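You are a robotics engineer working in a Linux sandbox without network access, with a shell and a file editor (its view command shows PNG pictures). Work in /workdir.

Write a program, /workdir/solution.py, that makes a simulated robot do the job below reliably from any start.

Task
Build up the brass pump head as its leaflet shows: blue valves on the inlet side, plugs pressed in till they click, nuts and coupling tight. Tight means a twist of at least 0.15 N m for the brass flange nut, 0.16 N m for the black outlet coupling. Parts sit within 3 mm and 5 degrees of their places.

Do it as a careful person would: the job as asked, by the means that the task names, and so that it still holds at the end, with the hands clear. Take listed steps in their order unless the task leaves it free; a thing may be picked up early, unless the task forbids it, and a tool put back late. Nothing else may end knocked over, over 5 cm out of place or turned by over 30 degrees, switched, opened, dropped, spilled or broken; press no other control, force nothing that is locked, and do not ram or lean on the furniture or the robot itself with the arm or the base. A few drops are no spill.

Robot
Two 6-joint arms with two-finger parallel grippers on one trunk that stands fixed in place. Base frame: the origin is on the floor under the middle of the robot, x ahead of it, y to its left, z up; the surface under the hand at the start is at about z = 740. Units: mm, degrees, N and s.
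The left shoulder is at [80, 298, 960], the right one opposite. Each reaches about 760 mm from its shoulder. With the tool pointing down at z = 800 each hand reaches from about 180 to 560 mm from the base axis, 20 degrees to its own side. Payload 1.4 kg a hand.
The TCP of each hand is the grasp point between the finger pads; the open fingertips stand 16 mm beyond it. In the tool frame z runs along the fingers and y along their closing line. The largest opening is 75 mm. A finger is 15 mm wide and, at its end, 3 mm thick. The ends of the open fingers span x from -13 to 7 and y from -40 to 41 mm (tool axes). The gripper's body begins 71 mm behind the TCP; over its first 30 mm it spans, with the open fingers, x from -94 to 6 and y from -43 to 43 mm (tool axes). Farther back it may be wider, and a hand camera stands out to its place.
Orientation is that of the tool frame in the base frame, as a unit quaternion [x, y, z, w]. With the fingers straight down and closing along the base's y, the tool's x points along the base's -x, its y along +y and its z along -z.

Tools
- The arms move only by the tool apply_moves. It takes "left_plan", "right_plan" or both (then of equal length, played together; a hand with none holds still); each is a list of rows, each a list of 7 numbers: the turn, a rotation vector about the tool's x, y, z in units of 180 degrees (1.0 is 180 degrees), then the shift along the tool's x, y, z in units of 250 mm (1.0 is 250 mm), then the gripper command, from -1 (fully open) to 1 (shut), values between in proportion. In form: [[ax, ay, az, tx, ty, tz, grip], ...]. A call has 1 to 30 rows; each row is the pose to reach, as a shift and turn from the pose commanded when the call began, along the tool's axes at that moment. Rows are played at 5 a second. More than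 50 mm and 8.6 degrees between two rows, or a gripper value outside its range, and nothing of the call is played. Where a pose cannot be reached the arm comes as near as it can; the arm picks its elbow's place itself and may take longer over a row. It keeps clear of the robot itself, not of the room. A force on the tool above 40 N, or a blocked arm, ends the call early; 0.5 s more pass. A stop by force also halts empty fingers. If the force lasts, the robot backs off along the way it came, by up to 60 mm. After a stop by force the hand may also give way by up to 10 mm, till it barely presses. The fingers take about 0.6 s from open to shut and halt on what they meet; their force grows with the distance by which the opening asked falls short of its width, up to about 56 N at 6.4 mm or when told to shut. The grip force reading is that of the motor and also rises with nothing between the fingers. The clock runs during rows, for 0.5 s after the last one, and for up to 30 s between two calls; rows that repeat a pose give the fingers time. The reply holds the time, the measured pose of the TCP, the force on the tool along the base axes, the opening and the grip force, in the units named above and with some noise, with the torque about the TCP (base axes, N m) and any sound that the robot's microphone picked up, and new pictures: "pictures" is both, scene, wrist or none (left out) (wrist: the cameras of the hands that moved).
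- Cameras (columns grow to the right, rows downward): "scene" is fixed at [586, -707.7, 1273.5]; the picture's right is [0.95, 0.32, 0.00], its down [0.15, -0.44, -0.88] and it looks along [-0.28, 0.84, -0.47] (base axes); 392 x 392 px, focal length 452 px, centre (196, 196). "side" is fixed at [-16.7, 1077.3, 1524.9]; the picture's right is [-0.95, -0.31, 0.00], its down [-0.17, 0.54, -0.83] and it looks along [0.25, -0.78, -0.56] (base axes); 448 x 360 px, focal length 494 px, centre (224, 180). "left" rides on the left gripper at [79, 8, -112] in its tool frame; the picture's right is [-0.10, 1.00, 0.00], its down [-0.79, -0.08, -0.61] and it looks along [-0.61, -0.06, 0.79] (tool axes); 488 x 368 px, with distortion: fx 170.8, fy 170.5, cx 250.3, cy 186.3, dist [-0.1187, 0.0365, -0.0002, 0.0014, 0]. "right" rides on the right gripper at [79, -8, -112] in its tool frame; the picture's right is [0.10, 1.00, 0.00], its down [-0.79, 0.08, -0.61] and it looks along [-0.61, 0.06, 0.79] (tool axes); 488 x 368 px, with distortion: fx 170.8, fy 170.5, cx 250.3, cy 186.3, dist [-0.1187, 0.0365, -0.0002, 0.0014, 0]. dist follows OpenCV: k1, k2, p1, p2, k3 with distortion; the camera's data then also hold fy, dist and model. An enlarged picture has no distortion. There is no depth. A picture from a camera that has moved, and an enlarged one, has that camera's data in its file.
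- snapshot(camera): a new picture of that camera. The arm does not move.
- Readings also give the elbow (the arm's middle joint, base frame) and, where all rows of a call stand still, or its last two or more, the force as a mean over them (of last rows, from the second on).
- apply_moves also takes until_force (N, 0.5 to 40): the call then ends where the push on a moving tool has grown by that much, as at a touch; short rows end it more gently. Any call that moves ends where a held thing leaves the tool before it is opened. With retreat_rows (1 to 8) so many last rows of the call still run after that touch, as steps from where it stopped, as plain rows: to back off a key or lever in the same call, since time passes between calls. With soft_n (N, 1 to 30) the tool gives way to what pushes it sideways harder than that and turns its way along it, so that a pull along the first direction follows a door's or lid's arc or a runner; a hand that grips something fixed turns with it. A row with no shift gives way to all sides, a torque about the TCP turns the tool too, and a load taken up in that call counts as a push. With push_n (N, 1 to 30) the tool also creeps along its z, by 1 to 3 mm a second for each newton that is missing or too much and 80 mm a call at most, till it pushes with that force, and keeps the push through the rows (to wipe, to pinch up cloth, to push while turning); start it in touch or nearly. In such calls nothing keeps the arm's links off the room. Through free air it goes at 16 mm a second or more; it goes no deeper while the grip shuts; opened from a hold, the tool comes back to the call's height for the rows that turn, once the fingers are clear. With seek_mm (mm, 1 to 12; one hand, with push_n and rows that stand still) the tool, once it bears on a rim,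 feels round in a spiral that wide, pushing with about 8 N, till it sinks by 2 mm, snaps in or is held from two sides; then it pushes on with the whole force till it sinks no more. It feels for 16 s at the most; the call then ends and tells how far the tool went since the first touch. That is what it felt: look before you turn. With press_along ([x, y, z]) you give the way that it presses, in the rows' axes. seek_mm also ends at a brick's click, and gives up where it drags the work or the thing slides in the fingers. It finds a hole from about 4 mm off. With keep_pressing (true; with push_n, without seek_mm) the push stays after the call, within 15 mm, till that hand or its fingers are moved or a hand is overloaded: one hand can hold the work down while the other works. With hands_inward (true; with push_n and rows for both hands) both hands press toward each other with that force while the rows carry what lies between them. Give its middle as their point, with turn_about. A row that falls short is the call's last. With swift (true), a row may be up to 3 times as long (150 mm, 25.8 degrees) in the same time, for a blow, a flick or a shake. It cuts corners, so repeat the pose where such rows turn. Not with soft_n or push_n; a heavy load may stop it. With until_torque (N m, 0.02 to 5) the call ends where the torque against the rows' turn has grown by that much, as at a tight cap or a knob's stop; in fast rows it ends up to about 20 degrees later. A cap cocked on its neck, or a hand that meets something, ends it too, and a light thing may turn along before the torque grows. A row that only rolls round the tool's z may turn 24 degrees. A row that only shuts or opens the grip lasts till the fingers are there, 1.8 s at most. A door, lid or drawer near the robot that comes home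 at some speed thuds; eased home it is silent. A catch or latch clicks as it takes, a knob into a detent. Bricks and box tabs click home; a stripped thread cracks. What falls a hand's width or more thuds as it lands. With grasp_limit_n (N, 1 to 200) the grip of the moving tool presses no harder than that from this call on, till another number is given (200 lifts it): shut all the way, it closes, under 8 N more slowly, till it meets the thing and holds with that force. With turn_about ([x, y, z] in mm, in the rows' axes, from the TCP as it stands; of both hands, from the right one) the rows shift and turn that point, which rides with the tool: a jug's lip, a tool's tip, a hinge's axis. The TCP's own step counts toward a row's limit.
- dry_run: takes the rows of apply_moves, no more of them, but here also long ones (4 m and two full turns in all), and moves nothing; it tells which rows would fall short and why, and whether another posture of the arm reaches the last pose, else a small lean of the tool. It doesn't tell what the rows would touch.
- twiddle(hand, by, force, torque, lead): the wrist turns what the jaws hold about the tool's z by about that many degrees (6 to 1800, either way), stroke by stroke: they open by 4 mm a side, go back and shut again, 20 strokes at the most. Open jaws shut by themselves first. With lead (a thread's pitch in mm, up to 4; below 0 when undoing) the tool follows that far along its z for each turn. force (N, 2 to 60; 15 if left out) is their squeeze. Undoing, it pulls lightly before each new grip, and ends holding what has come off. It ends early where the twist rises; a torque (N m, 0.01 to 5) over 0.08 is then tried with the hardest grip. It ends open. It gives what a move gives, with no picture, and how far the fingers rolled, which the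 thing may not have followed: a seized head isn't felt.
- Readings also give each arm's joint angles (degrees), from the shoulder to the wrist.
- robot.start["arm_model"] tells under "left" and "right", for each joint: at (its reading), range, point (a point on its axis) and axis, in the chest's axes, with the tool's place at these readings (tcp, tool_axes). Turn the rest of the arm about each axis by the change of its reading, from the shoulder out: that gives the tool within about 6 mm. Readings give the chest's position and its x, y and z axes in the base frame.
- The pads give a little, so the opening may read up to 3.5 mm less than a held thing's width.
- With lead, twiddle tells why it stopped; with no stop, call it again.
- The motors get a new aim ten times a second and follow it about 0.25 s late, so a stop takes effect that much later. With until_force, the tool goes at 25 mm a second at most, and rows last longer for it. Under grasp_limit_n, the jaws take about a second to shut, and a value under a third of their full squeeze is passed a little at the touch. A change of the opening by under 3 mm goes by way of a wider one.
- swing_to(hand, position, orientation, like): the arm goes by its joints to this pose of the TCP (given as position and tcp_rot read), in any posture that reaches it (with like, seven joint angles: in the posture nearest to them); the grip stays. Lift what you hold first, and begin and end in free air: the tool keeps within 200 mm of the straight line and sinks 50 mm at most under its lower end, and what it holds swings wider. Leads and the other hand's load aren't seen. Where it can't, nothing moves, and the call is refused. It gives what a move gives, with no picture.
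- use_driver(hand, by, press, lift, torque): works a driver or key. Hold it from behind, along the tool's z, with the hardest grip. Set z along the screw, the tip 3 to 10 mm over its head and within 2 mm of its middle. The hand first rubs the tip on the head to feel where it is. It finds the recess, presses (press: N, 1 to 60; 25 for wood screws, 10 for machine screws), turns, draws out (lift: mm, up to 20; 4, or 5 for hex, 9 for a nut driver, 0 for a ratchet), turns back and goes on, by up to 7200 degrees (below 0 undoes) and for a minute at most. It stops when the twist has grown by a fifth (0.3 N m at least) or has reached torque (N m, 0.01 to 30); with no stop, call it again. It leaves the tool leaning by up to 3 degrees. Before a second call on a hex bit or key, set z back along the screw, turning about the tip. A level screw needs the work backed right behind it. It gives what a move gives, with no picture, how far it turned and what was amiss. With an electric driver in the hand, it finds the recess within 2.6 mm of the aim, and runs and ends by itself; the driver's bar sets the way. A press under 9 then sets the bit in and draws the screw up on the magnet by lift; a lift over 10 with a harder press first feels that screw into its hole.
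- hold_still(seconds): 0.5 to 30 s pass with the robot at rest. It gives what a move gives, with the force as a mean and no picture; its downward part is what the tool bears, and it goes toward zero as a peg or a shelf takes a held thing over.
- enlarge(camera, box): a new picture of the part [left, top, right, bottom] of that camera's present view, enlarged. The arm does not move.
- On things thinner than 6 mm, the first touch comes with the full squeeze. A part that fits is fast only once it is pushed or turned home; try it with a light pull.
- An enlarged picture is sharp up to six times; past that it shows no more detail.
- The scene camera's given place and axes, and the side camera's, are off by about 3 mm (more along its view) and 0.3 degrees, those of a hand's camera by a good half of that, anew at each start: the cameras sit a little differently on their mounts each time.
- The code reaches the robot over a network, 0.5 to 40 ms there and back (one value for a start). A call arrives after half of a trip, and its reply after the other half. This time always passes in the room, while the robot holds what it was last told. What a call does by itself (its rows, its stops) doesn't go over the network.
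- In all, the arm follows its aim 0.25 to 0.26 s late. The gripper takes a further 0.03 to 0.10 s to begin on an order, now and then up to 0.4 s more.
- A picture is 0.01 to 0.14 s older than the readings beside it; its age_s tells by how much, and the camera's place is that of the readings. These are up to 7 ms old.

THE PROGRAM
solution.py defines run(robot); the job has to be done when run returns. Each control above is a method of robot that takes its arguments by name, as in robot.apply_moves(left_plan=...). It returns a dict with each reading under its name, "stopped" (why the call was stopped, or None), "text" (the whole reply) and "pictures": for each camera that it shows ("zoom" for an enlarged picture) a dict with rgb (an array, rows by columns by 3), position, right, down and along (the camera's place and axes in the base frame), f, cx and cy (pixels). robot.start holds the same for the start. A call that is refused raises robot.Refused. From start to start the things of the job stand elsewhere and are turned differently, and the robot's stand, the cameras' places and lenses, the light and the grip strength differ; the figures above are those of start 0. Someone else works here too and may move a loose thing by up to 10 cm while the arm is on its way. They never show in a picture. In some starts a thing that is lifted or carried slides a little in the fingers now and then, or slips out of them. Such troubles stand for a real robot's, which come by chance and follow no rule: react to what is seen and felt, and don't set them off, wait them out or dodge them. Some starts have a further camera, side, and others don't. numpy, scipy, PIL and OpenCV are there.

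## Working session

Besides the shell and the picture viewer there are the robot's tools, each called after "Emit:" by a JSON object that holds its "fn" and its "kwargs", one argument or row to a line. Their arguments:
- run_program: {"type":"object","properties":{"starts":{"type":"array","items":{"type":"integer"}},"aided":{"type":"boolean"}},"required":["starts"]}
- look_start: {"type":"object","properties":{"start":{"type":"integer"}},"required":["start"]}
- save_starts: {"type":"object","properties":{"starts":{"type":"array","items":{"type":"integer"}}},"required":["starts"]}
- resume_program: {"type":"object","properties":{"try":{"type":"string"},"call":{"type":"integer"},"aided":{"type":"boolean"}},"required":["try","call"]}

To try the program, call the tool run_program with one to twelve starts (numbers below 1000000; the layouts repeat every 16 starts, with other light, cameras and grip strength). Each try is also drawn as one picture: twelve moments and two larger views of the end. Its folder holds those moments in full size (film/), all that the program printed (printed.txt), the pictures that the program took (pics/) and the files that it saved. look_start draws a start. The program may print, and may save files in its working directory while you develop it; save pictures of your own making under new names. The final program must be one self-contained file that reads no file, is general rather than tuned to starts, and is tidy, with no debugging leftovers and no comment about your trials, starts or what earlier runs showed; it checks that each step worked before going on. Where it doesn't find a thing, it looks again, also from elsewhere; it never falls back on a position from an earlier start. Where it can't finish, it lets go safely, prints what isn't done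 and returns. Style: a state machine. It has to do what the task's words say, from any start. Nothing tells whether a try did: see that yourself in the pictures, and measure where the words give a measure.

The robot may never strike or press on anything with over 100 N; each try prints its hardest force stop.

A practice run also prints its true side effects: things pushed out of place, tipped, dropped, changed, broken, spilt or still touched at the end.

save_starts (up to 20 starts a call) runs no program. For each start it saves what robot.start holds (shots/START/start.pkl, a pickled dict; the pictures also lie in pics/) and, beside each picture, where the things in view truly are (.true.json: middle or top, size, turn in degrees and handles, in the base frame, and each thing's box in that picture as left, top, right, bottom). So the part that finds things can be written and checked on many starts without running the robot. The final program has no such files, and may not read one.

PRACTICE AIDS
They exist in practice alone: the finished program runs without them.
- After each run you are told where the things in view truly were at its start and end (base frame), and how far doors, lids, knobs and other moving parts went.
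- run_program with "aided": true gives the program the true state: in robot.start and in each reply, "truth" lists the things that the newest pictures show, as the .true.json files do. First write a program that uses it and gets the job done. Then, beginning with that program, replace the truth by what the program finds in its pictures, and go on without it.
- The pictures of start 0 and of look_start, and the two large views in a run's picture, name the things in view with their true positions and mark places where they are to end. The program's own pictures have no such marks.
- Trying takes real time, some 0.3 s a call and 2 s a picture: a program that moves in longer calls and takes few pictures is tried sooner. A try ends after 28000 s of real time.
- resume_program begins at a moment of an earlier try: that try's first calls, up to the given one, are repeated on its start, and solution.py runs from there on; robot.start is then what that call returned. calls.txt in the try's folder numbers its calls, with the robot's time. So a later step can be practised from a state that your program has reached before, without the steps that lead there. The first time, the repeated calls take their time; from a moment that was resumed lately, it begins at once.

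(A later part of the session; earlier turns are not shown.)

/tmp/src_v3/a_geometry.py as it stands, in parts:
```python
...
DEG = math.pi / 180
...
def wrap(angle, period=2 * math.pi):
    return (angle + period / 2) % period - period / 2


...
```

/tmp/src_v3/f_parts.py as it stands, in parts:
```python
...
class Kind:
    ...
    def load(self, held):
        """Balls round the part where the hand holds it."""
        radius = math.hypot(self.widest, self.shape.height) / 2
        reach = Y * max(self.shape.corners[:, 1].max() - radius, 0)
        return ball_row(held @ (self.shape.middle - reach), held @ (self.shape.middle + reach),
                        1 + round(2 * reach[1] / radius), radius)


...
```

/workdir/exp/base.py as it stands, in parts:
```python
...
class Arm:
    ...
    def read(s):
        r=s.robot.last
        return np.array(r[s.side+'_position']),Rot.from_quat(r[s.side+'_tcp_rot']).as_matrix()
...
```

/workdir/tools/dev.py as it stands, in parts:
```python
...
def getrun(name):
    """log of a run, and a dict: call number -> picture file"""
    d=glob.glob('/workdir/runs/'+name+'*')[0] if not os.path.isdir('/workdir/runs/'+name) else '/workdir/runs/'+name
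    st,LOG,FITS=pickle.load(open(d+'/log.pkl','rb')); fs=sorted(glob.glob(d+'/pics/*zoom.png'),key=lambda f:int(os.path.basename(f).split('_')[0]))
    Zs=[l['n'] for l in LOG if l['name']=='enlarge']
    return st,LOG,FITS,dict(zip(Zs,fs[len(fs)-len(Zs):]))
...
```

Emit:
{"fn": "run_program", "kwargs": {
  "starts": [64,65,66,67,71,72,73,74,76,77,78,79]
}}

```text
start 64: the program ran to its end; ended at 2227 s after 1472 calls; force stops 0; side effects: none; picture: runs/019_start64/film.png
truly, at the start (base frame, mm): blue check valve middle [298.0, 375.0, 755.0], turned 116.0 degrees; blue check valve middle [550.0, 158.0, 755.0], turned -54.0 degrees; blue check valve middle [528.0, 97.0, 755.0], turned 72.0 degrees; black valve cover middle [218.0, 23.0, 756.0], turned -99.0 degrees; red check valve middle [210.0, 283.0, 755.0], turned -57.0 degrees; red check valve middle [413.0, 281.0, 755.0], turned -163.0 degrees; red check valve middle [544.0, 247.0, 755.0], turned 145.0 degrees; black valve cover middle [280.0, 18.0, 756.0], turned -90.0 degrees; large jetter middle [313.0, -72.0, 748.0], turned 98.0 degrees; valve plug middle [222.0, 351.0, 750.0], turned 9.0 degrees; valve plug middle [431.0, 202.0, 750.0], turned -95.0 degrees; valve plug middle [355.0, 235.0, 750.0], turned -10.0 degrees; brass flange nut middle [311.0, -207.0, 747.0], turned 9.0 degrees; brass flange nut middle [285.0, -131.0, 747.0], turned 53.0 degrees; valve plug middle [241.0, 225.0, 750.0], turned -159.0 degrees; valve plug middle [374.0, 166.0, 750.0], turned -115.0 degrees
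truly, at the end (base frame, mm): blue check valve middle [378.0, 76.0, 789.0], turned 34.0 degrees; blue check valve middle [378.0, 33.0, 789.0], turned -72.0 degrees; blue check valve middle [378.0, -10.0, 789.0], turned 56.0 degrees; black valve cover middle [433.0, 32.0, 817.0], turned -90.0 degrees; red check valve middle [432.0, 76.0, 789.0], turned 128.0 degrees; red check valve middle [431.0, 33.0, 789.0], turned 164.0 degrees; red check valve middle [432.0, -10.0, 789.0], turned 96.0 degrees; black valve cover middle [378.0, 33.0, 813.0], turned -90.0 degrees; large jetter middle [313.0, -72.0, 748.0], turned 98.0 degrees; valve plug middle [432.0, 76.0, 798.0], turned -155.0 degrees; valve plug middle [378.0, 33.0, 798.0], turned -126.0 degrees; valve plug middle [432.0, -10.0, 798.0], turned -134.0 degrees; brass flange nut middle [432.0, 107.0, 834.0], turned 31.0 degrees; brass flange nut middle [378.0, -43.0, 822.0], turned -157.0 degrees; valve plug middle [378.0, 76.0, 798.0], turned -156.0 degrees; valve plug middle [378.0, -10.0, 798.0], turned -113.0 degrees
INSERT: the left arm didn't get there
INSERT: the left arm didn't get there
SCREW: the right arm was stopped: stopped in row 6 (right hand): the held thing left the tool; the commanded pose is now the measured one
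TIGHTEN: the fingers didn't close on the nut
ALIGN: the head doesn't show behind the nut
CHECK: the nut isn't in its place
No loose nut was seen.
No loose nut was seen.
No loose nut was seen.
No loose nut was seen.
Not done: 1 x nut
Not done: 1 x jetter
Not done: 1 x coupling
calls 1472 sim 2226 real 3526 cpu 190

start 65: the program ran to its end; ended at 1936 s after 1262 calls; force stops 0; side effects: none; picture: runs/019_start65/film.png
truly, at the start (base frame, mm): blue check valve middle [292.0, 180.0, 755.0], turned -65.0 degrees; blue check valve middle [507.0, 234.0, 755.0], turned 75.0 degrees; blue check valve middle [629.0, 142.0, 755.0], turned -62.0 degrees; black valve cover middle [288.0, 3.0, 752.0], turned -86.0 degrees; red check valve middle [557.0, 194.0, 755.0], turned 131.0 degrees; red check valve middle [622.0, 375.0, 755.0], turned -159.0 degrees; red check valve middle [390.0, 154.0, 755.0], turned -58.0 degrees; black valve cover middle [374.0, 16.0, 756.0], turned -82.0 degrees; large jetter middle [532.0, -195.0, 753.0], turned -74.0 degrees; valve plug middle [682.0, 302.0, 750.0], turned -109.0 degrees; valve plug middle [333.0, 248.0, 750.0], turned -141.0 degrees; valve plug middle [621.0, 42.0, 750.0], turned -143.0 degrees; brass flange nut middle [448.0, -194.0, 747.0], turned -160.0 degrees; brass flange nut middle [325.0, -132.0, 747.0], turned 69.0 degrees; valve plug middle [484.0, 348.0, 750.0], turned -165.0 degrees; valve plug middle [277.0, 344.0, 750.0], turned -129.0 degrees
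truly, at the end (base frame, mm): blue check valve middle [478.0, 75.0, 789.0], turned -34.0 degrees; blue check valve middle [478.0, 32.0, 789.0], turned 43.0 degrees; blue check valve middle [478.0, -10.0, 789.0], turned -78.0 degrees; black valve cover middle [532.0, 32.0, 816.0], turned 90.0 degrees; red check valve middle [531.0, -11.0, 789.0], turned 114.0 degrees; red check valve middle [532.0, 75.0, 789.0], turned 171.0 degrees; red check valve middle [532.0, 33.0, 789.0], turned -73.0 degrees; black valve cover middle [479.0, 32.0, 813.0], turned -90.0 degrees; large jetter middle [532.0, -195.0, 753.0], turned -74.0 degrees; valve plug middle [532.0, -11.0, 798.0], turned -154.0 degrees; valve plug middle [478.0, 33.0, 798.0], turned -142.0 degrees; valve plug middle [478.0, -11.0, 798.0], turned -128.0 degrees; brass flange nut middle [532.0, -44.0, 822.0], turned 44.0 degrees; brass flange nut middle [478.0, 108.0, 825.0], turned -7.0 degrees; valve plug middle [532.0, 32.0, 798.0], turned 150.0 degrees; valve plug middle [532.0, 75.0, 798.0], turned 98.0 degrees
APPROACH: the plug doesn't lie as it did
SCREW: the right arm was stopped: stopped in row 4 (right hand): the held thing left the tool; the commanded pose is now the measured one
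ALIGN: the head doesn't show behind the nut
SCREW: the left arm was stopped: stopped in row 11 (left hand): the held thing left the tool; the commanded pose is now the measured one
SCREW: the left arm was stopped: stopped in row 11 (left hand): the held thing left the tool; the commanded pose is now the measured one
SCREW: the left arm was stopped: stopped in row 10 (left hand): the held thing left the tool; the commanded pose is now the measured one
ALIGN: the head doesn't show behind the nut
ALIGN: the head doesn't show behind the nut
ALIGN: the head doesn't show behind the nut
ALIGN: the head doesn't show behind the nut
ALIGN: the head doesn't show behind the nut
ALIGN: the head doesn't show behind the nut
ALIGN: the head doesn't show behind the nut
ALIGN: the head doesn't show behind the nut
ALIGN: the head doesn't show behind the nut
ALIGN: the head doesn't show behind the nut
Not done: 1 x nut
Not done: 1 x jetter
Not done: 1 x coupling
calls 1262 sim 1936 real 2875 cpu 225

start 66: the program ran to its end; ended at 1317 s after 995 calls; force stops 0; side effects: none; picture: runs/019_start66/film.png
truly, at the start (base frame, mm): blue check valve middle [466.0, 219.0, 755.0], turned 26.0 degrees; blue check valve middle [235.0, 285.0, 755.0], turned 135.0 degrees; blue check valve middle [378.0, 236.0, 755.0], turned -166.0 degrees; black valve cover middle [220.0, -32.0, 756.0], turned -90.0 degrees; red check valve middle [544.0, 24.0, 755.0], turned 118.0 degrees; red check valve middle [211.0, 171.0, 755.0], turned -149.0 degrees; red check valve middle [514.0, -23.0, 755.0], turned 34.0 degrees; black valve cover middle [280.0, -32.0, 756.0], turned -90.0 degrees; large jetter middle [373.0, -221.0, 753.0], turned -180.0 degrees; valve plug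 middle [447.0, 271.0, 750.0], turned -100.0 degrees; valve plug middle [519.0, -92.0, 750.0], turned -154.0 degrees; valve plug middle [177.0, 37.0, 750.0], turned 2.0 degrees; brass flange nut middle [314.0, -221.0, 747.0], turned -67.0 degrees; brass flange nut middle [259.0, -162.0, 747.0], turned 101.0 degrees; valve plug middle [440.0, 140.0, 750.0], turned 112.0 degrees; valve plug middle [219.0, 101.0, 750.0], turned -44.0 degrees
truly, at the end (base frame, mm): blue check valve middle [378.0, -61.0, 789.0], turned -33.0 degrees; blue check valve middle [377.0, 26.0, 789.0], turned 4.0 degrees; blue check valve middle [378.0, -17.0, 789.0], turned 165.0 degrees; black valve cover middle [220.0, -32.0, 756.0], turned -90.0 degrees; red check valve middle [431.0, -17.0, 789.0], turned 109.0 degrees; red check valve middle [432.0, 26.0, 789.0], turned 106.0 degrees; red check valve middle [432.0, -60.0, 789.0], turned 33.0 degrees; black valve cover middle [279.0, -32.0, 756.0], turned -89.0 degrees; large jetter middle [373.0, -221.0, 753.0], turned -180.0 degrees; valve plug middle [432.0, -17.0, 798.0], turned -145.0 degrees; valve plug middle [378.0, -60.0, 798.0], turned -123.0 degrees; valve plug middle [378.0, 26.0, 798.0], turned 164.0 degrees; brass flange nut middle [314.0, -221.0, 747.0], turned -67.0 degrees; brass flange nut middle [259.0, -162.0, 747.0], turned 101.0 degrees; valve plug middle [378.0, -17.0, 798.0], turned 39.0 degrees; valve plug middle [308.0, 52.0, 750.0], turned 29.0 degrees
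APPROACH: the blue valve doesn't lie as it did
CHECK: the plug isn't in its place
INSERT: the plug doesn't go in
INSERT: the plug doesn't go in
INSERT: the plug doesn't go in
INSERT: the plug doesn't go in
INSERT: the plug doesn't go in
INSERT: the plug doesn't go in
INSERT: the plug doesn't go in
APPROACH: the plug doesn't lie as it did
APPROACH: the plug doesn't lie as it did
APPROACH: the plug doesn't lie as it did
APPROACH: the plug doesn't lie as it did
APPROACH: the plug doesn't lie as it did
APPROACH: the plug doesn't lie as it did
APPROACH: the plug doesn't lie as it did
APPROACH: the plug doesn't lie as it did
APPROACH: the plug doesn't lie as it did
APPROACH: the plug doesn't lie as it did
Not done: 1 x plug
Not done: 2 x cover
Not done: 4 x nut
Not done: 1 x jetter
Not done: 1 x coupling
calls 995 sim 1316 real 2358 cpu 277

start 67: the program ran to its end; ended at 176 s after 139 calls; force stops 0; side effects: none; picture: runs/019_start67/film.png
truly, at the start (base frame, mm): blue check valve middle [578.0, 271.0, 755.0], turned 92.0 degrees; blue check valve middle [170.0, -64.0, 755.0], turned -27.0 degrees; blue check valve middle [443.0, 154.0, 755.0], turned 91.0 degrees; black valve cover middle [220.0, -82.0, 756.0], turned -90.0 degrees; red check valve middle [499.0, 141.0, 755.0], turned -9.0 degrees; red check valve middle [312.0, 95.0, 755.0], turned 87.0 degrees; red check valve middle [420.0, 299.0, 755.0], turned -90.0 degrees; black valve cover middle [286.0, -72.0, 756.0], turned -91.0 degrees; large jetter middle [538.0, -157.0, 753.0], turned 12.0 degrees; valve plug middle [331.0, 147.0, 750.0], turned 34.0 degrees; valve plug middle [597.0, 197.0, 750.0], turned -15.0 degrees; valve plug middle [519.0, -62.0, 750.0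], turned -167.0 degrees; brass flange nut middle [299.0, -207.0, 747.0], turned -117.0 degrees; brass flange nut middle [477.0, -387.0, 747.0], turned 43.0 degrees; valve plug middle [511.0, 65.0, 750.0], turned -150.0 degrees; valve plug middle [232.0, 248.0, 750.0], turned -111.0 degrees
truly, at the end (base frame, mm): blue check valve middle [578.0, 271.0, 755.0], turned 92.0 degrees; blue check valve middle [378.0, -111.0, 789.0], turned 80.0 degrees; blue check valve middle [443.0, 154.0, 755.0], turned 91.0 degrees; black valve cover middle [220.0, -82.0, 756.0], turned -90.0 degrees; red check valve middle [499.0, 141.0, 755.0], turned -9.0 degrees; red check valve middle [312.0, 95.0, 755.0], turned 87.0 degrees; red check valve middle [420.0, 299.0, 755.0], turned -90.0 degrees; black valve cover middle [286.0, -72.0, 756.0], turned -91.0 degrees; large jetter middle [538.0, -157.0, 753.0], turned 12.0 degrees; valve plug middle [331.0, 147.0, 750.0], turned 34.0 degrees; valve plug middle [597.0, 197.0, 750.0], turned -15.0 degrees; valve plug middle [519.0, -62.0, 750.0], turned -167.0 degrees; brass flange nut middle [299.0, -207.0, 747.0], turned -117.0 degrees; brass flange nut middle [477.0, -387.0, 747.0], turned 43.0 degrees; valve plug middle [511.0, 65.0, 750.0], turned -150.0 degrees; valve plug middle [232.0, 248.0, 750.0], turned -111.0 degrees
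Not done: 3 x blue valve
Not done: 3 x red valve
Not done: 6 x plug
Not done: 2 x cover
Not done: 4 x nut
Not done: 1 x jetter
Not done: 1 x coupling
calls 139 sim 176 real 340 cpu 42

start 71: the program ran to its end; ended at 526 s after 408 calls; force stops 0; side effects: none; picture: runs/019_start71/film.png
truly, at the start (base frame, mm): blue check valve middle [465.0, 192.0, 755.0], turned -1.0 degrees; blue check valve middle [436.0, 54.0, 755.0], turned 158.0 degrees; blue check valve middle [506.0, 110.0, 755.0], turned -76.0 degrees; black valve cover middle [380.0, -72.0, 756.0], turned -90.0 degrees; red check valve middle [340.0, 156.0, 755.0], turned 157.0 degrees; red check valve middle [642.0, 130.0, 755.0], turned 77.0 degrees; red check valve middle [321.0, -150.0, 755.0], turned 13.0 degrees; black valve cover middle [430.0, -82.0, 756.0], turned -90.0 degrees; large jetter middle [359.0, -325.0, 753.0], turned -178.0 degrees; valve plug middle [431.0, 103.0, 750.0], turned -130.0 degrees; valve plug middle [691.0, 15.0, 750.0], turned 86.0 degrees; valve plug middle [364.0, 68.0, 750.0], turned 61.0 degrees; brass flange nut middle [584.0, -280.0, 747.0], turned 48.0 degrees; brass flange nut middle [679.0, -184.0, 747.0], turned 23.0 degrees; valve plug middle [688.0, 234.0, 750.0], turned 63.0 degrees; valve plug middle [397.0, 176.0, 750.0], turned 43.0 degrees
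truly, at the end (base frame, mm): blue check valve middle [528.0, -24.0, 789.0], turned -17.0 degrees; blue check valve middle [528.0, -110.0, 789.0], turned 127.0 degrees; blue check valve middle [528.0, -67.0, 789.0], turned -91.0 degrees; black valve cover middle [380.0, -72.0, 756.0], turned -90.0 degrees; red check valve middle [582.0, -111.0, 789.0], turned 95.0 degrees; red check valve middle [582.0, -67.0, 789.0], turned -39.0 degrees; red check valve middle [321.0, -150.0, 755.0], turned 13.0 degrees; black valve cover middle [430.0, -82.0, 756.0], turned -90.0 degrees; large jetter middle [359.0, -325.0, 753.0], turned -178.0 degrees; valve plug middle [431.0, 103.0, 750.0], turned -130.0 degrees; valve plug middle [691.0, 15.0, 750.0], turned 86.0 degrees; valve plug middle [364.0, 68.0, 750.0], turned 61.0 degrees; brass flange nut middle [584.0, -280.0, 747.0], turned 48.0 degrees; brass flange nut middle [679.0, -184.0, 747.0], turned 23.0 degrees; valve plug middle [688.0, 234.0, 750.0], turned 63.0 degrees; valve plug middle [397.0, 176.0, 750.0], turned 43.0 degrees
APPROACH: the blue valve doesn't lie as it did
GRASP: the fingers didn't close on the red valve
GRASP: the fingers didn't close on the red valve
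No loose red valve was seen.
No loose red valve was seen.
No loose red valve was seen.
No loose red valve was seen.
Not done: 1 x red valve
Not done: 6 x plug
Not done: 2 x cover
Not done: 4 x nut
Not done: 1 x jetter
Not done: 1 x coupling
calls 408 sim 526 real 970 cpu 171

start 72: the program ran to its end; ended at 1887 s after 1282 calls; force stops 0; side effects: none; picture: runs/019_start72/film.png
truly, at the start (base frame, mm): blue check valve middle [315.0, -8.0, 755.0], turned 14.0 degrees; blue check valve middle [316.0, 265.0, 755.0], turned -114.0 degrees; blue check valve middle [356.0, -47.0, 755.0], turned 11.0 degrees; black valve cover middle [426.0, -44.0, 756.0], turned -45.0 degrees; red check valve middle [545.0, 351.0, 755.0], turned -156.0 degrees; red check valve middle [486.0, 368.0, 755.0], turned 133.0 degrees; red check valve middle [520.0, 298.0, 755.0], turned -172.0 degrees; black valve cover middle [470.0, 1.0, 756.0], turned -45.0 degrees; large jetter middle [612.0, -115.0, 753.0], turned 167.0 degrees; valve plug middle [386.0, 227.0, 750.0], turned 11.0 degrees; valve plug middle [351.0, 354.0, 750.0], turned -72.0 degrees; valve plug middle [412.0, 343.0, 750.0], turned -145.0 degrees; brass flange nut middle [660.0, -215.0, 747.0], turned 41.0 degrees; brass flange nut middle [503.0, -154.0, 747.0], turned 20.0 degrees; valve plug middle [377.0, 88.0, 750.0], turned -105.0 degrees; valve plug middle [266.0, 167.0, 750.0], turned -139.0 degrees
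truly, at the end (base frame, mm): blue check valve middle [527.0, 78.0, 789.0], turned 16.0 degrees; blue check valve middle [496.0, 109.0, 789.0], turned -113.0 degrees; blue check valve middle [557.0, 48.0, 789.0], turned 42.0 degrees; black valve cover middle [566.0, 117.0, 816.0], turned -45.0 degrees; red check valve middle [565.0, 117.0, 789.0], turned 172.0 degrees; red check valve middle [535.0, 147.0, 789.0], turned 79.0 degrees; red check valve middle [596.0, 85.0, 789.0], turned 158.0 degrees; black valve cover middle [528.0, 78.0, 812.0], turned -45.0 degrees; large jetter middle [612.0, -115.0, 753.0], turned 167.0 degrees; valve plug middle [497.0, 109.0, 798.0], turned -4.0 degrees; valve plug middle [535.0, 147.0, 798.0], turned -103.0 degrees; valve plug middle [596.0, 86.0, 798.0], turned -175.0 degrees; brass flange nut middle [619.0, 63.0, 822.0], turned 89.0 degrees; brass flange nut middle [581.0, 24.0, 822.0], turned -136.0 degrees; valve plug middle [558.0, 48.0, 798.0], turned -104.0 degrees; valve plug middle [565.0, 116.0, 798.0], turned -79.0 degrees
APPROACH: the blue valve doesn't lie as it did
ALIGN: the head doesn't show behind the nut
SCREW: the fingers didn't close on the nut
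SCREW: the left arm was stopped: stopped in row 9 (left hand): the held thing left the tool; the commanded pose is now the measured one
SCREW: the left arm was stopped: stopped in row 10 (left hand): the held thing left the tool; the commanded pose is now the measured one
No nut can be taken.
No nut can be taken.
No nut can be taken.
No nut can be taken.
Not done: 1 x nut
Not done: 1 x jetter
Not done: 1 x coupling
calls 1282 sim 1887 real 2913 cpu 170

start 73: the program ran to its end; ended at 2079 s after 1357 calls; force stops 0; side effects: none; picture: runs/019_start73/film.png
truly, at the start (base frame, mm): blue check valve middle [532.0, 167.0, 755.0], turned -62.0 degrees; blue check valve middle [524.0, 30.0, 755.0], turned -133.0 degrees; blue check valve middle [542.0, 84.0, 755.0], turned 57.0 degrees; black valve cover middle [205.0, -82.0, 752.0], turned -86.0 degrees; red check valve middle [299.0, 172.0, 755.0], turned 12.0 degrees; red check valve middle [277.0, 360.0, 755.0], turned 80.0 degrees; red check valve middle [191.0, 347.0, 755.0], turned 73.0 degrees; black valve cover middle [296.0, 18.0, 756.0], turned -87.0 degrees; large jetter middle [348.0, -152.0, 753.0], turned -60.0 degrees; valve plug middle [522.0, 245.0, 750.0], turned -11.0 degrees; valve plug middle [381.0, 267.0, 750.0], turned 145.0 degrees; valve plug middle [422.0, 368.0, 750.0], turned -49.0 degrees; brass flange nut middle [282.0, -199.0, 747.0], turned 23.0 degrees; brass flange nut middle [486.0, -241.0, 747.0], turned 176.0 degrees; valve plug middle [223.0, 122.0, 750.0], turned -21.0 degrees; valve plug middle [214.0, 185.0, 750.0], turned 67.0 degrees
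truly, at the end (base frame, mm): blue check valve middle [378.0, 76.0, 789.0], turned -105.0 degrees; blue check valve middle [378.0, -10.0, 789.0], turned -163.0 degrees; blue check valve middle [378.0, 32.0, 789.0], turned 37.0 degrees; black valve cover middle [432.0, 32.0, 812.0], turned -90.0 degrees; red check valve middle [431.0, -10.0, 789.0], turned 42.0 degrees; red check valve middle [432.0, 33.0, 789.0], turned 6.0 degrees; red check valve middle [432.0, 76.0, 789.0], turned -17.0 degrees; black valve cover middle [379.0, 32.0, 813.0], turned -90.0 degrees; large jetter middle [348.0, -152.0, 753.0], turned -60.0 degrees; valve plug middle [432.0, -10.0, 798.0], turned -58.0 degrees; valve plug middle [378.0, 76.0, 798.0], turned 130.0 degrees; valve plug middle [432.0, 76.0, 798.0], turned 148.0 degrees; brass flange nut middle [378.0, -43.0, 822.0], turned -146.0 degrees; brass flange nut middle [411.0, -226.0, 751.0], turned -107.0 degrees; valve plug middle [378.0, 33.0, 798.0], turned -52.0 degrees; valve plug middle [432.0, 33.0, 798.0], turned 158.0 degrees
ALIGN: the head doesn't show behind the nut
GRASP: the fingers didn't close on the nut
GRASP: the fingers didn't close on the nut
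INSERT: the nut doesn't go in
INSERT: the nut doesn't go in
Not done: 2 x nut
Not done: 1 x jetter
Not done: 1 x coupling
calls 1357 sim 2079 real 3371 cpu 252

start 74: the program ran to its end; ended at 1413 s after 907 calls; force stops 0; side effects: none; picture: runs/019_start74/film.png
truly, at the start (base frame, mm): blue check valve middle [269.0, 255.0, 755.0], turned -7.0 degrees; blue check valve middle [544.0, 381.0, 755.0], turned 26.0 degrees; blue check valve middle [656.0, 217.0, 755.0], turned 6.0 degrees; black valve cover middle [291.0, 13.0, 753.0], turned -85.0 degrees; red check valve middle [430.0, 242.0, 755.0], turned -42.0 degrees; red check valve middle [511.0, 210.0, 755.0], turned 159.0 degrees; red check valve middle [402.0, 298.0, 755.0], turned 55.0 degrees; black valve cover middle [390.0, -1.0, 756.0], turned -86.0 degrees; large jetter middle [385.0, -151.0, 753.0], turned -103.0 degrees; valve plug middle [599.0, 193.0, 750.0], turned -76.0 degrees; valve plug middle [620.0, 126.0, 750.0], turned -110.0 degrees; valve plug middle [521.0, 324.0, 750.0], turned 7.0 degrees; brass flange nut middle [590.0, -261.0, 747.0], turned -47.0 degrees; brass flange nut middle [332.0, -214.0, 747.0], turned -59.0 degrees; valve plug middle [676.0, 388.0, 750.0], turned 129.0 degrees; valve plug middle [469.0, 333.0, 750.0], turned 156.0 degrees
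truly, at the end (base frame, mm): blue check valve middle [477.0, 32.0, 789.0], turned 24.0 degrees; blue check valve middle [478.0, 75.0, 789.0], turned -4.0 degrees; blue check valve middle [478.0, -10.0, 789.0], turned -25.0 degrees; black valve cover middle [531.0, 33.0, 812.0], turned 90.0 degrees; red check valve middle [532.0, 33.0, 789.0], turned -53.0 degrees; red check valve middle [533.0, -10.0, 789.0], turned 139.0 degrees; red check valve middle [532.0, 76.0, 789.0], turned 41.0 degrees; black valve cover middle [479.0, 32.0, 813.0], turned -90.0 degrees; large jetter middle [385.0, -151.0, 753.0], turned -103.0 degrees; valve plug middle [478.0, 75.0, 798.0], turned -136.0 degrees; valve plug middle [478.0, -11.0, 798.0], turned -124.0 degrees; valve plug middle [532.0, -10.0, 798.0], turned -38.0 degrees; brass flange nut middle [590.0, -261.0, 747.0], turned -47.0 degrees; brass flange nut middle [332.0, -214.0, 747.0], turned -59.0 degrees; valve plug middle [532.0, 75.0, 798.0], turned 37.0 degrees; valve plug middle [532.0, 33.0, 798.0], turned 111.0 degrees
SCREW: the fingers didn't close on the nut
ALIGN: the head doesn't show behind the nut
SCREW: the fingers didn't close on the nut
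SCREW: the left arm was stopped: stopped in row 11 (left hand): the held thing left the tool; the commanded pose is now the measured one
SCREW: the left arm was stopped: stopped in row 10 (left hand): the held thing left the tool; the commanded pose is now the measured one
TIGHTEN: the fingers didn't close on the nut
TIGHTEN: the fingers didn't close on the nut
SCREW: the left arm was stopped: stopped in row 11 (left hand): the held thing left the tool; the commanded pose is now the measured one
SCREW: the left arm was stopped: stopped in row 11 (left hand): the held thing left the tool; the commanded pose is now the measured one
SCREW: the left arm was stopped: stopped in row 1 (left hand): the held thing left the tool; the commanded pose is now the measured one
SCREW: the left arm was stopped: stopped in row 13 (left hand): the held thing left the tool; the commanded pose is now the measured one
SCREW: the left arm was stopped: stopped in row 11 (left hand): the held thing left the tool; the commanded pose is now the measured one
Not done: 3 x nut
Not done: 1 x jetter
Not done: 1 x coupling
calls 907 sim 1414 real 2220 cpu 152

start 76: the program ran to its end; ended at 2910 s after 1902 calls; force stops 0; side effects: none; picture: runs/019_start76/film.png
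truly, at the start (base frame, mm): blue check valve middle [488.0, 357.0, 755.0], turned -152.0 degrees; blue check valve middle [272.0, 191.0, 755.0], turned 48.0 degrees; blue check valve middle [324.0, 363.0, 755.0], turned 128.0 degrees; black valve cover middle [173.0, 49.0, 744.0], turned -91.0 degrees; red check valve middle [572.0, 415.0, 755.0], turned 171.0 degrees; red check valve middle [343.0, 230.0, 755.0], turned 78.0 degrees; red check valve middle [238.0, 418.0, 755.0], turned -170.0 degrees; black valve cover middle [286.0, 55.0, 756.0], turned -94.0 degrees; large jetter middle [386.0, -124.0, 753.0], turned -58.0 degrees; valve plug middle [296.0, 260.0, 750.0], turned 94.0 degrees; valve plug middle [221.0, 204.0, 750.0], turned 77.0 degrees; valve plug middle [174.0, 289.0, 750.0], turned 23.0 degrees; brass flange nut middle [506.0, 27.0, 747.0], turned 66.0 degrees; brass flange nut middle [276.0, -238.0, 747.0], turned 136.0 degrees; valve plug middle [634.0, 282.0, 750.0], turned 33.0 degrees; valve plug middle [510.0, 88.0, 750.0], turned 138.0 degrees
truly, at the end (base frame, mm): blue check valve middle [377.0, 126.0, 789.0], turned 167.0 degrees; blue check valve middle [378.0, 40.0, 789.0], turned 47.0 degrees; blue check valve middle [377.0, 83.0, 789.0], turned 80.0 degrees; black valve cover middle [433.0, 82.0, 817.0], turned -90.0 degrees; red check valve middle [431.0, 83.0, 789.0], turned 130.0 degrees; red check valve middle [432.0, 40.0, 789.0], turned -11.0 degrees; red check valve middle [431.0, 126.0, 789.0], turned -167.0 degrees; black valve cover middle [378.0, 82.0, 813.0], turned -90.0 degrees; large jetter middle [386.0, -124.0, 753.0], turned -58.0 degrees; valve plug middle [378.0, 126.0, 798.0], turned 34.0 degrees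; valve plug middle [432.0, 40.0, 798.0], turned -179.0 degrees; valve plug middle [432.0, 126.0, 798.0], turned 115.0 degrees; brass flange nut middle [378.0, 7.0, 822.0], turned -101.0 degrees; brass flange nut middle [436.0, 155.0, 835.0], turned -152.0 degrees; valve plug middle [432.0, 83.0, 798.0], turned 6.0 degrees; valve plug middle [378.0, 40.0, 798.0], turned 77.0 degrees
APPROACH: the blue valve doesn't lie as it did
GRASP: the fingers didn't close on the plug
TIGHTEN: the left arm was stopped: stopped in row 3 (left hand): the held thing left the tool; the commanded pose is now the measured one
SCREW: the left arm was stopped: stopped in row 11 (left hand): the held thing left the tool; the commanded pose is now the measured one
ALIGN: the head doesn't show behind the nut
INSERT: the nut doesn't go in
INSERT: the nut doesn't go in
INSERT: the nut doesn't go in
INSERT: the nut doesn't go in
INSERT: the nut doesn't go in
INSERT: the nut doesn't go in
INSERT: the nut doesn't go in
INSERT: the nut doesn't go in
INSERT: the nut doesn't go in
Not done: 1 x nut
Not done: 1 x jetter
Not done: 1 x coupling
calls 1902 sim 2910 real 4526 cpu 250

start 77: the program ran to its end; ended at 351 s after 256 calls; force stops 0; side effects: none; picture: runs/019_start77/film.png
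truly, at the start (base frame, mm): blue check valve middle [435.0, 230.0, 755.0], turned 12.0 degrees; blue check valve middle [518.0, 3.0, 755.0], turned 116.0 degrees; blue check valve middle [228.0, 119.0, 755.0], turned 119.0 degrees; black valve cover middle [202.0, -111.0, 756.0], turned -97.0 degrees; red check valve middle [389.0, 46.0, 755.0], turned -43.0 degrees; red check valve middle [280.0, 40.0, 755.0], turned 178.0 degrees; red check valve middle [175.0, 162.0, 755.0], turned 42.0 degrees; black valve cover middle [285.0, -141.0, 756.0], turned -95.0 degrees; large jetter middle [373.0, -365.0, 753.0], turned 82.0 degrees; valve plug middle [300.0, 132.0, 750.0], turned 84.0 degrees; valve plug middle [489.0, -120.0, 750.0], turned 29.0 degrees; valve plug middle [339.0, 80.0, 750.0], turned 71.0 degrees; brass flange nut middle [531.0, -206.0, 747.0], turned -22.0 degrees; brass flange nut middle [455.0, -352.0, 747.0], turned 78.0 degrees; valve plug middle [492.0, 55.0, 750.0], turned -77.0 degrees; valve plug middle [431.0, 122.0, 750.0], turned 145.0 degrees
truly, at the end (base frame, mm): blue check valve middle [378.0, -75.0, 789.0], turned -33.0 degrees; blue check valve middle [378.0, -161.0, 789.0], turned 87.0 degrees; blue check valve middle [378.0, -118.0, 789.0], turned 74.0 degrees; black valve cover middle [202.0, -111.0, 756.0], turned -97.0 degrees; red check valve middle [432.0, -160.0, 789.0], turned -163.0 degrees; red check valve middle [432.0, -118.0, 789.0], turned 146.0 degrees; red check valve middle [432.0, -74.0, 789.0], turned -109.0 degrees; black valve cover middle [285.0, -141.0, 756.0], turned -95.0 degrees; large jetter middle [373.0, -365.0, 753.0], turned 82.0 degrees; valve plug middle [300.0, 132.0, 750.0], turned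 84.0 degrees; valve plug middle [489.0, -120.0, 750.0], turned 29.0 degrees; valve plug middle [339.0, 80.0, 750.0], turned 71.0 degrees; brass flange nut middle [531.0, -206.0, 747.0], turned -22.0 degrees; brass flange nut middle [455.0, -352.0, 747.0], turned 78.0 degrees; valve plug middle [492.0, 55.0, 750.0], turned -77.0 degrees; valve plug middle [431.0, 122.0, 750.0], turned 145.0 degrees
Not done: 1 x red valve
Not done: 6 x plug
Not done: 2 x cover
Not done: 4 x nut
Not done: 1 x jetter
Not done: 1 x coupling
calls 256 sim 351 real 588 cpu 61

start 78: the program ran to its end; ended at 2166 s after 1336 calls; force stops 0; side effects: none; picture: runs/019_start78/film.png
truly, at the start (base frame, mm): blue check valve middle [280.0, 353.0, 755.0], turned -80.0 degrees; blue check valve middle [376.0, 220.0, 755.0], turned 89.0 degrees; blue check valve middle [406.0, 372.0, 755.0], turned -47.0 degrees; black valve cover middle [189.0, 28.0, 751.0], turned -90.0 degrees; red check valve middle [203.0, 236.0, 755.0], turned -70.0 degrees; red check valve middle [470.0, 290.0, 755.0], turned 66.0 degrees; red check valve middle [575.0, 172.0, 755.0], turned -96.0 degrees; black valve cover middle [279.0, 14.0, 756.0], turned -78.0 degrees; large jetter middle [331.0, -265.0, 753.0], turned 16.0 degrees; valve plug middle [196.0, 296.0, 750.0], turned 178.0 degrees; valve plug middle [543.0, 309.0, 750.0], turned 95.0 degrees; valve plug middle [255.0, 191.0, 750.0], turned 71.0 degrees; brass flange nut middle [323.0, 217.0, 747.0], turned 59.0 degrees; brass flange nut middle [481.0, -217.0, 747.0], turned -85.0 degrees; valve plug middle [457.0, 360.0, 750.0], turned 44.0 degrees; valve plug middle [273.0, 282.0, 750.0], turned 17.0 degrees
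truly, at the end (base frame, mm): blue check valve middle [377.0, 33.0, 789.0], turned -153.0 degrees; blue check valve middle [377.0, -10.0, 789.0], turned 3.0 degrees; blue check valve middle [377.0, 76.0, 789.0], turned -49.0 degrees; black valve cover middle [433.0, 32.0, 813.0], turned 90.0 degrees; red check valve middle [431.0, 76.0, 789.0], turned 170.0 degrees; red check valve middle [432.0, 33.0, 789.0], turned 44.0 degrees; red check valve middle [432.0, -10.0, 789.0], turned -124.0 degrees; black valve cover middle [378.0, 32.0, 813.0], turned -90.0 degrees; large jetter middle [405.0, -96.0, 811.0], turned 91.0 degrees; valve plug middle [432.0, 76.0, 798.0], turned -60.0 degrees; valve plug middle [432.0, -10.0, 798.0], turned 21.0 degrees; valve plug middle [378.0, 33.0, 798.0], turned 72.0 degrees; brass flange nut middle [378.0, 109.0, 826.0], turned -160.0 degrees; brass flange nut middle [432.0, 109.0, 825.0], turned -100.0 degrees; valve plug middle [378.0, 76.0, 798.0], turned -58.0 degrees; valve plug middle [378.0, -10.0, 798.0], turned -64.0 degrees
GRASP: the fingers didn't close on the cover
SCREW: the right arm was stopped: stopped in row 11 (right hand): the held thing left the tool; the commanded pose is now the measured one
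SCREW: the fingers didn't close on the nut
SCREW: the left arm was stopped: stopped in row 12 (left hand): the held thing left the tool; the commanded pose is now the measured one
ALIGN: the head doesn't show behind the nut
The pump head is built up.
calls 1336 sim 2166 real 3510 cpu 178

start 79: the program ran to its end; ended at 2481 s after 1579 calls; force stops 0; side effects: none; picture: runs/019_start79/film.png
truly, at the start (base frame, mm): blue check valve middle [454.0, 222.0, 755.0], turned 20.0 degrees; blue check valve middle [496.0, 140.0, 755.0], turned -171.0 degrees; blue check valve middle [275.0, 159.0, 755.0], turned 153.0 degrees; black valve cover middle [192.0, -155.0, 754.0], turned -78.0 degrees; red check valve middle [281.0, 221.0, 755.0], turned -55.0 degrees; red check valve middle [513.0, -40.0, 755.0], turned -163.0 degrees; red check valve middle [214.0, 7.0, 755.0], turned -90.0 degrees; black valve cover middle [282.0, -142.0, 756.0], turned -81.0 degrees; large jetter middle [284.0, -403.0, 753.0], turned -13.0 degrees; valve plug middle [292.0, 87.0, 750.0], turned -118.0 degrees; valve plug middle [590.0, 112.0, 750.0], turned -152.0 degrees; valve plug middle [348.0, 55.0, 750.0], turned 162.0 degrees; brass flange nut middle [462.0, -369.0, 747.0], turned -4.0 degrees; brass flange nut middle [205.0, -422.0, 747.0], turned -39.0 degrees; valve plug middle [522.0, -90.0, 750.0], turned -51.0 degrees; valve plug middle [279.0, 19.0, 750.0], turned 151.0 degrees
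truly, at the end (base frame, mm): blue check valve middle [378.0, -75.0, 789.0], turned -25.0 degrees; blue check valve middle [377.0, -161.0, 789.0], turned 143.0 degrees; blue check valve middle [378.0, -118.0, 789.0], turned 111.0 degrees; black valve cover middle [433.0, -118.0, 813.0], turned -90.0 degrees; red check valve middle [432.0, -75.0, 789.0], turned -101.0 degrees; red check valve middle [432.0, -160.0, 789.0], turned -179.0 degrees; red check valve middle [432.0, -118.0, 789.0], turned -73.0 degrees; black valve cover middle [378.0, -118.0, 813.0], turned -90.0 degrees; large jetter middle [405.0, -245.0, 811.0], turned 29.0 degrees; valve plug middle [432.0, -118.0, 798.0], turned -137.0 degrees; valve plug middle [432.0, -75.0, 798.0], turned 146.0 degrees; valve plug middle [378.0, -75.0, 798.0], turned -155.0 degrees; brass flange nut middle [378.0, -42.0, 825.0], turned -111.0 degrees; brass flange nut middle [432.0, -194.0, 822.0], turned 111.0 degrees; valve plug middle [378.0, -161.0, 798.0], turned -19.0 degrees; valve plug middle [378.0, -117.0, 798.0], turned 62.0 degrees
SCREW: the right arm was stopped: stopped in row 10 (right hand): the held thing left the tool; the commanded pose is now the measured one
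SCREW: the right arm was stopped: stopped in row 10 (right hand): the held thing left the tool; the commanded pose is now the measured one
ALIGN: the head doesn't show behind the nut
The pump head is built up.
calls 1579 sim 2481 real 3824 cpu 182
```

```bash
cd /workdir; cat > /tmp/b4.py <<'E'
from dev import *
# torque against the cumulated angle, for the last part of each screwed thing
for r in sys.argv[1:]:
    st,LOG,FITS,F=getrun(r); N=open(f'runs/{r}/notes.txt').read().split('\n')
    marks=[(int(l.split()[0][1:]),l.split('CHOOSE')[1]) for l in N if 'CHOOSE' in l]+[(len(LOG),'end')]
    for (a,name),(b,_) in zip(marks,marks[1:]):
        if not('nut' in name or 'coupl' in name): continue
        tot=0; out=[]; last={}
        for L in LOG[a:b]:
            if L['name'] not in('apply_moves','swing_to'): continue
            s='left' if 'left_plan' in L['kw'] or L['kw'].get('hand')=='left' else 'right'; rep=L['rep']
            R=Rotation.from_quat(rep[s+'_tcp_rot']).as_matrix(); h=math.atan2(-R[0,1],R[1,1])
            shut=L['name']=='apply_moves' and L['kw'][s+'_plan'][0][6]==1
            if shut and 'grasp_limit_n' not in L['kw'] and ('until_torque' in L['kw'] or out and len(L['kw'][s+'_plan'])==3):
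                tot+=-wrap(h-last[s])/DEG; out.append((tot,rep[s+'_ft_torque'][2],'until_torque' in L['kw'],bool(rep['stopped'])))
            last[s]=h
        if out: print(r[-2:],name,round(tot),' '.join(f"{'' if u else 'w'}{t-tot:.0f}:{q:.2f}{'!' if sp else ''}" for t,q,u,sp in out if t-tot>-420)[-260:])
E
./py /tmp/b4.py 018_start48 018_start49 018_start51 018_start55 018_start56 018_start58 018_start63 | grep -vE "^(48|49|51|56)  coupling"; ./py /tmp/b4.py 019_start78 019_start79 019_start64 019_start72
```

```text
48  nut (27.0, -76.0) 2166 -364:0.08 -278:0.10 -184:0.07 -97:0.13 -4:0.29 w-3:0.29 w-2:0.28 w-0:0.31 w0:0.52
49  nut (27.0, 76.0) 2162 -414:0.07 -357:0.12 -294:0.09 -237:0.12 -174:0.10 -117:0.10 -55:0.07 -0:0.46 w0:0.52
51  nut (-27.0, 76.0) 2171 -338:0.11 -251:0.10 -157:0.04 -70:0.10 -0:-0.14! w-0:0.43 w0:0.55
55  nut (-27.0, 76.0) 2159 -360:0.10 -304:0.08 -240:0.11 -184:0.15 -120:0.08 -63:0.13 -1:0.29 w0:0.54
55  coupling (0.0, -128.0) 1425 -407:0.14 -344:0.12 -289:0.10 -224:0.09 -168:0.12 -104:0.12 -48:0.13 -5:-0.39! w-4:0.41 w-3:0.41 w-2:0.41 w-1:0.40 w0:0.52
56  nut (-27.0, 76.0) 2229 -360:0.08 -265:0.07 -179:0.09 -85:0.11 -0:0.29 w-0:0.37 w0:0.40 w0:0.49
58  nut (-27.0, 76.0) 2223 -362:0.11 -269:0.08 -183:0.08 -88:0.08 -2:0.29 w-2:0.26 w-0:0.28 w0:0.54
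58  coupling (0.0, -128.0) 1431 -352:0.12 -347:-0.09! w-345:0.10 -339:-0.07! w-338:0.11 -250:0.11 -152:0.10 -66:0.15 -2:-0.27! w-1:0.40 w-0:0.42 w0:0.63
63  nut (-27.0, -76.0) 2189 -416:0.06 -329:0.04 -236:0.06 -224:-0.10! w-222:0.08 -142:0.10 -53:0.06 -36:-0.16! w-34:0.17 -26:-0.26! w-25:0.25 w-24:0.25 w-23:0.24 w-21:0.28 w-20:0.28 w-18:0.29 w-16:0.24 w-14:0.42 -0:0.06! w0:0.47
78  nut (-27.0, -76.0) 2417 -367:0.08 -273:0.13 -187:0.13 -94:0.35 w-93:0.30 w-92:0.29 w-91:0.27 w-89:0.32 w-88:0.31 w-85:0.29 w-83:0.28 w-80:0.28 w-77:0.16 -23:-0.06! -0:-0.04! w0:0.37 w0:0.52
78  nut (-27.0, 76.0) 1475 41 w-125:0.47 w-123:0.45 -121:-0.10! w-120:0.28 w-119:0.31 w-118:0.37 w-117:0.37 w-116:0.37 w-114:0.43 w-113:0.42 w-111:0.43 w-110:0.45 w-108:0.46 -28:-0.06! -12:-0.13! w-11:0.29 w-11:0.30 w-10:0.34 w-9:0.36 w-7:0.40 w-6:0.42 w-5:0.43 w-3:0.45 w-2:0.44 w0:0.51
78  nut (27.0, -76.0) 2399 -361:0.09 -267:0.07 -182:0.21 -87:0.11 w-86:0.17 -0:0.50 w-0:0.40 w-0:0.47 w0:0.53
78  nut (27.0, 76.0) 1634 7:0.34 w-155:0.36 w-153:0.35 w-151:0.32 w-148:0.33 -87:0.48 w-86:0.27 w-85:0.28 w-84:0.34 w-83:0.37 w-82:0.35 w-80:0.36 w-79:0.38 w-77:0.39 w-75:0.44 w-72:0.43 -12:0.54 w-11:0.30 w-11:0.33 w-10:0.38 w-9:0.39 w-8:0.39 w-6:0.46 w-5:0.45 w-3:0.48 w-2:0.45 w0:0.52
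78  coupling (0.0, -128.0) 1437 -340:0.08 -254:0.09 -160:0.06 -74:0.06 -0:-0.20! w-0:0.45 w0:0.57
79  nut (-27.0, -76.0) 2329 -379:0.12 -293:0.05 -199:0.10 -114:0.17 -19:0.16 -0:-0.03! w-0:0.45 w0:0.50
79  nut (-27.0, 76.0) 1676 w-276:0.36 -205:0.27 -133:0.32 w-132:0.25 w-131:0.25 w-129:0.28 w-127:0.25 w-125:0.29 w-123:0.33 w-121:0.32 w-118:0.38 w-116:0.36 w-113:0.39 -68:-0.19! w-68:0.34 w-67:0.33 w-67:0.38 w-66:0.43 w-65:0.42 w-64:0.45 w-63:0.44 w-61:0.44 w-60:0.48 w-58:0.50 0:-0.09!
79  nut (27.0, -76.0) 2457 -418:0.05 -325:0.10 -239:0.13 -146:0.30 w-145:0.20 -136:-0.19! w-135:0.14 -129:-0.16! w-128:0.13 -91:-0.16! w-90:0.13 -22:-0.06! -0:-0.06! w-0:0.43 w-0:0.48 w0:0.54
79  nut (27.0, 76.0) 2544  w-129:0.38 w-127:0.36 w-125:0.37 w-122:0.38 w-119:0.42 -92:-0.35! w-91:0.24 w-90:0.27 w-88:0.36 w-87:0.36 w-85:0.39 w-83:0.32 w-81:0.39 w-79:0.41 w-76:0.43 w-73:0.41 -13:-0.18! w-12:0.32 w-11:0.32 w-10:0.39 w-9:0.41 w-8:0.43 w-6:0.43 w-4:0.45 w-2:0.48 w0:0.49
79  coupling (0.0, -128.0) 1460 w-271:0.11 -264:-0.10! w-263:0.10 -254:-0.08! w-253:0.09 -236:-0.10! w-235:0.10 -220:-0.11! w-219:0.11 -211:-0.11! w-210:0.09 -202:-0.07! w-200:0.08 -108:0.08 -14:0.30 w-14:0.29 w-13:0.32 w-12:0.32 w-10:0.35 w-9:0.35 w-7:0.41 w-6:0.44 w-3:0.38 w-1:0.41 w0:0.67
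64  nut (-27.0, -76.0) 2637 -416:0.23 -322:0.18 w-321:0.25 w-319:0.21 w-317:0.22 w-315:0.25 w-313:0.29 w-310:0.28 w-307:0.30 w-304:0.29 w-301:0.32 w-299:0.30 -214:0.16 -188:-0.05! -101:0.08 -7:0.06 -0:0.06! w0:0.47 w0:0.61
64  nut (-27.0, 76.0) 3145 55:0.44 w-54:0.43 w-52:0.45 w-50:0.45 w-48:0.45 -36:-0.12! w-35:0.31 w-35:0.39 w-34:0.39 w-33:0.41 w-32:0.39 w-30:0.41 w-29:0.43 w-27:0.45 w-26:0.44 w-23:0.48 -12:-0.14! w-11:0.31 w-10:0.31 w-9:0.35 w-8:0.38 w-7:0.39 w-6:0.43 w-5:0.43 w-3:0.47 w-2:0.48 w0:0.51
64  nut (27.0, -76.0) 2379 -420:0.09 -333:0.09 -240:0.13 -153:0.16 -61:0.37 w-60:0.30 w-59:0.33 w-57:0.28 w-55:0.33 w-53:0.29 w-50:0.33 w-47:0.36 w-44:0.33 w-41:0.35 w-37:0.11 -0:-0.07! w-0:0.45 w0:0.54
72  nut (-27.0, -76.0) 2336 -393:0.11 -334:0.12 -274:0.09 w-272:0.10 -211:0.14 w-210:0.16 -152:0.16 w-151:0.22 w-149:0.21 w-147:0.24 w-145:0.17 -83:0.17 w-82:0.19 -24:0.18 w-23:0.23 w-22:0.25 w-19:0.28 w-17:0.23 w-15:0.25 w-12:0.22 w-9:0.25 w-6:0.26 w-2:0.23 w0:0.96
72  nut (-27.0, 76.0) 3096 -368:0.30 w-366:0.38 w-363:0.38 w-361:0.35 w-358:0.37 w-355:0.37 -280:0.49 w-279:0.31 w-278:0.31 w-277:0.39 w-276:0.42 w-275:0.43 w-273:0.40 w-271:0.40 w-269:0.45 w-267:0.40 w-264:0.45 -211:-0.06! -148:0.27 -81:0.20 -2:-0.15! w-1:0.30 w-1:0.41 w-1:0.47 w0:0.49
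72  nut (27.0, -76.0) 2395 -365:0.09 -304:0.09 -245:0.15 w-243:0.13 -183:0.18 w-182:0.17 -121:0.17 w-120:0.18 -59:-0.05! -0:0.47 w0:0.55
```

```bash
cd /workdir && ./py - <<'E'
from dev import *
T=json.load(open(glob.glob('/workdir/shots/0/pics/*scene.true.json')[0]))
T=T if isinstance(T,list) else T['things']
seen=set()
for t in T:
    if t['name'] not in seen: seen.add(t['name']); print(str(t)[:330])
E
```

```text
{'name': 'blue check valve', 'centre': [298.0, 375.0, 755.0], 'size': [22.0, 22.0, 30.0], 'yaw': 116.0, 'tilt': 0, 'foot_top_z': [740.0, 770.0], 'box': [217, 165, 225, 178]}
{'name': 'black valve cover', 'centre': [218.0, 23.0, 756.0], 'size': [180.0, 30.0, 8.0], 'yaw': -99.0, 'tilt': 0, 'foot_top_z': [752.0, 760.0], 'box': [108, 211, 168, 258]}
{'name': 'red check valve', 'centre': [210.0, 282.0, 755.0], 'size': [22.0, 22.0, 30.0], 'yaw': -57.0, 'tilt': 0, 'foot_top_z': [740.0, 770.0], 'box': [175, 175, 184, 188]}
{'name': 'large jetter', 'centre': [313.0, -72.0, 748.0], 'size': [16.0, 16.0, 26.0], 'yaw': 98.0, 'tilt': 90, 'foot_top_z': [738.0, 757.0], 'box': [158, 266, 173, 275]}
{'name': 'valve plug', 'centre': [222.0, 351.0, 750.0], 'size': [28.0, 27.0, 20.0], 'yaw': 9.0, 'tilt': 0, 'foot_top_z': [740.0, 760.0], 'box': [187, 168, 197, 178]}
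{'name': 'brass flange nut', 'centre': [311.0, -207.0, 747.0], 'size': [23.0, 22.0, 14.0], 'yaw': 9.0, 'tilt': 0, 'foot_top_z': [740.0, 754.0], 'box': [126, 311, 140, 327]}
```

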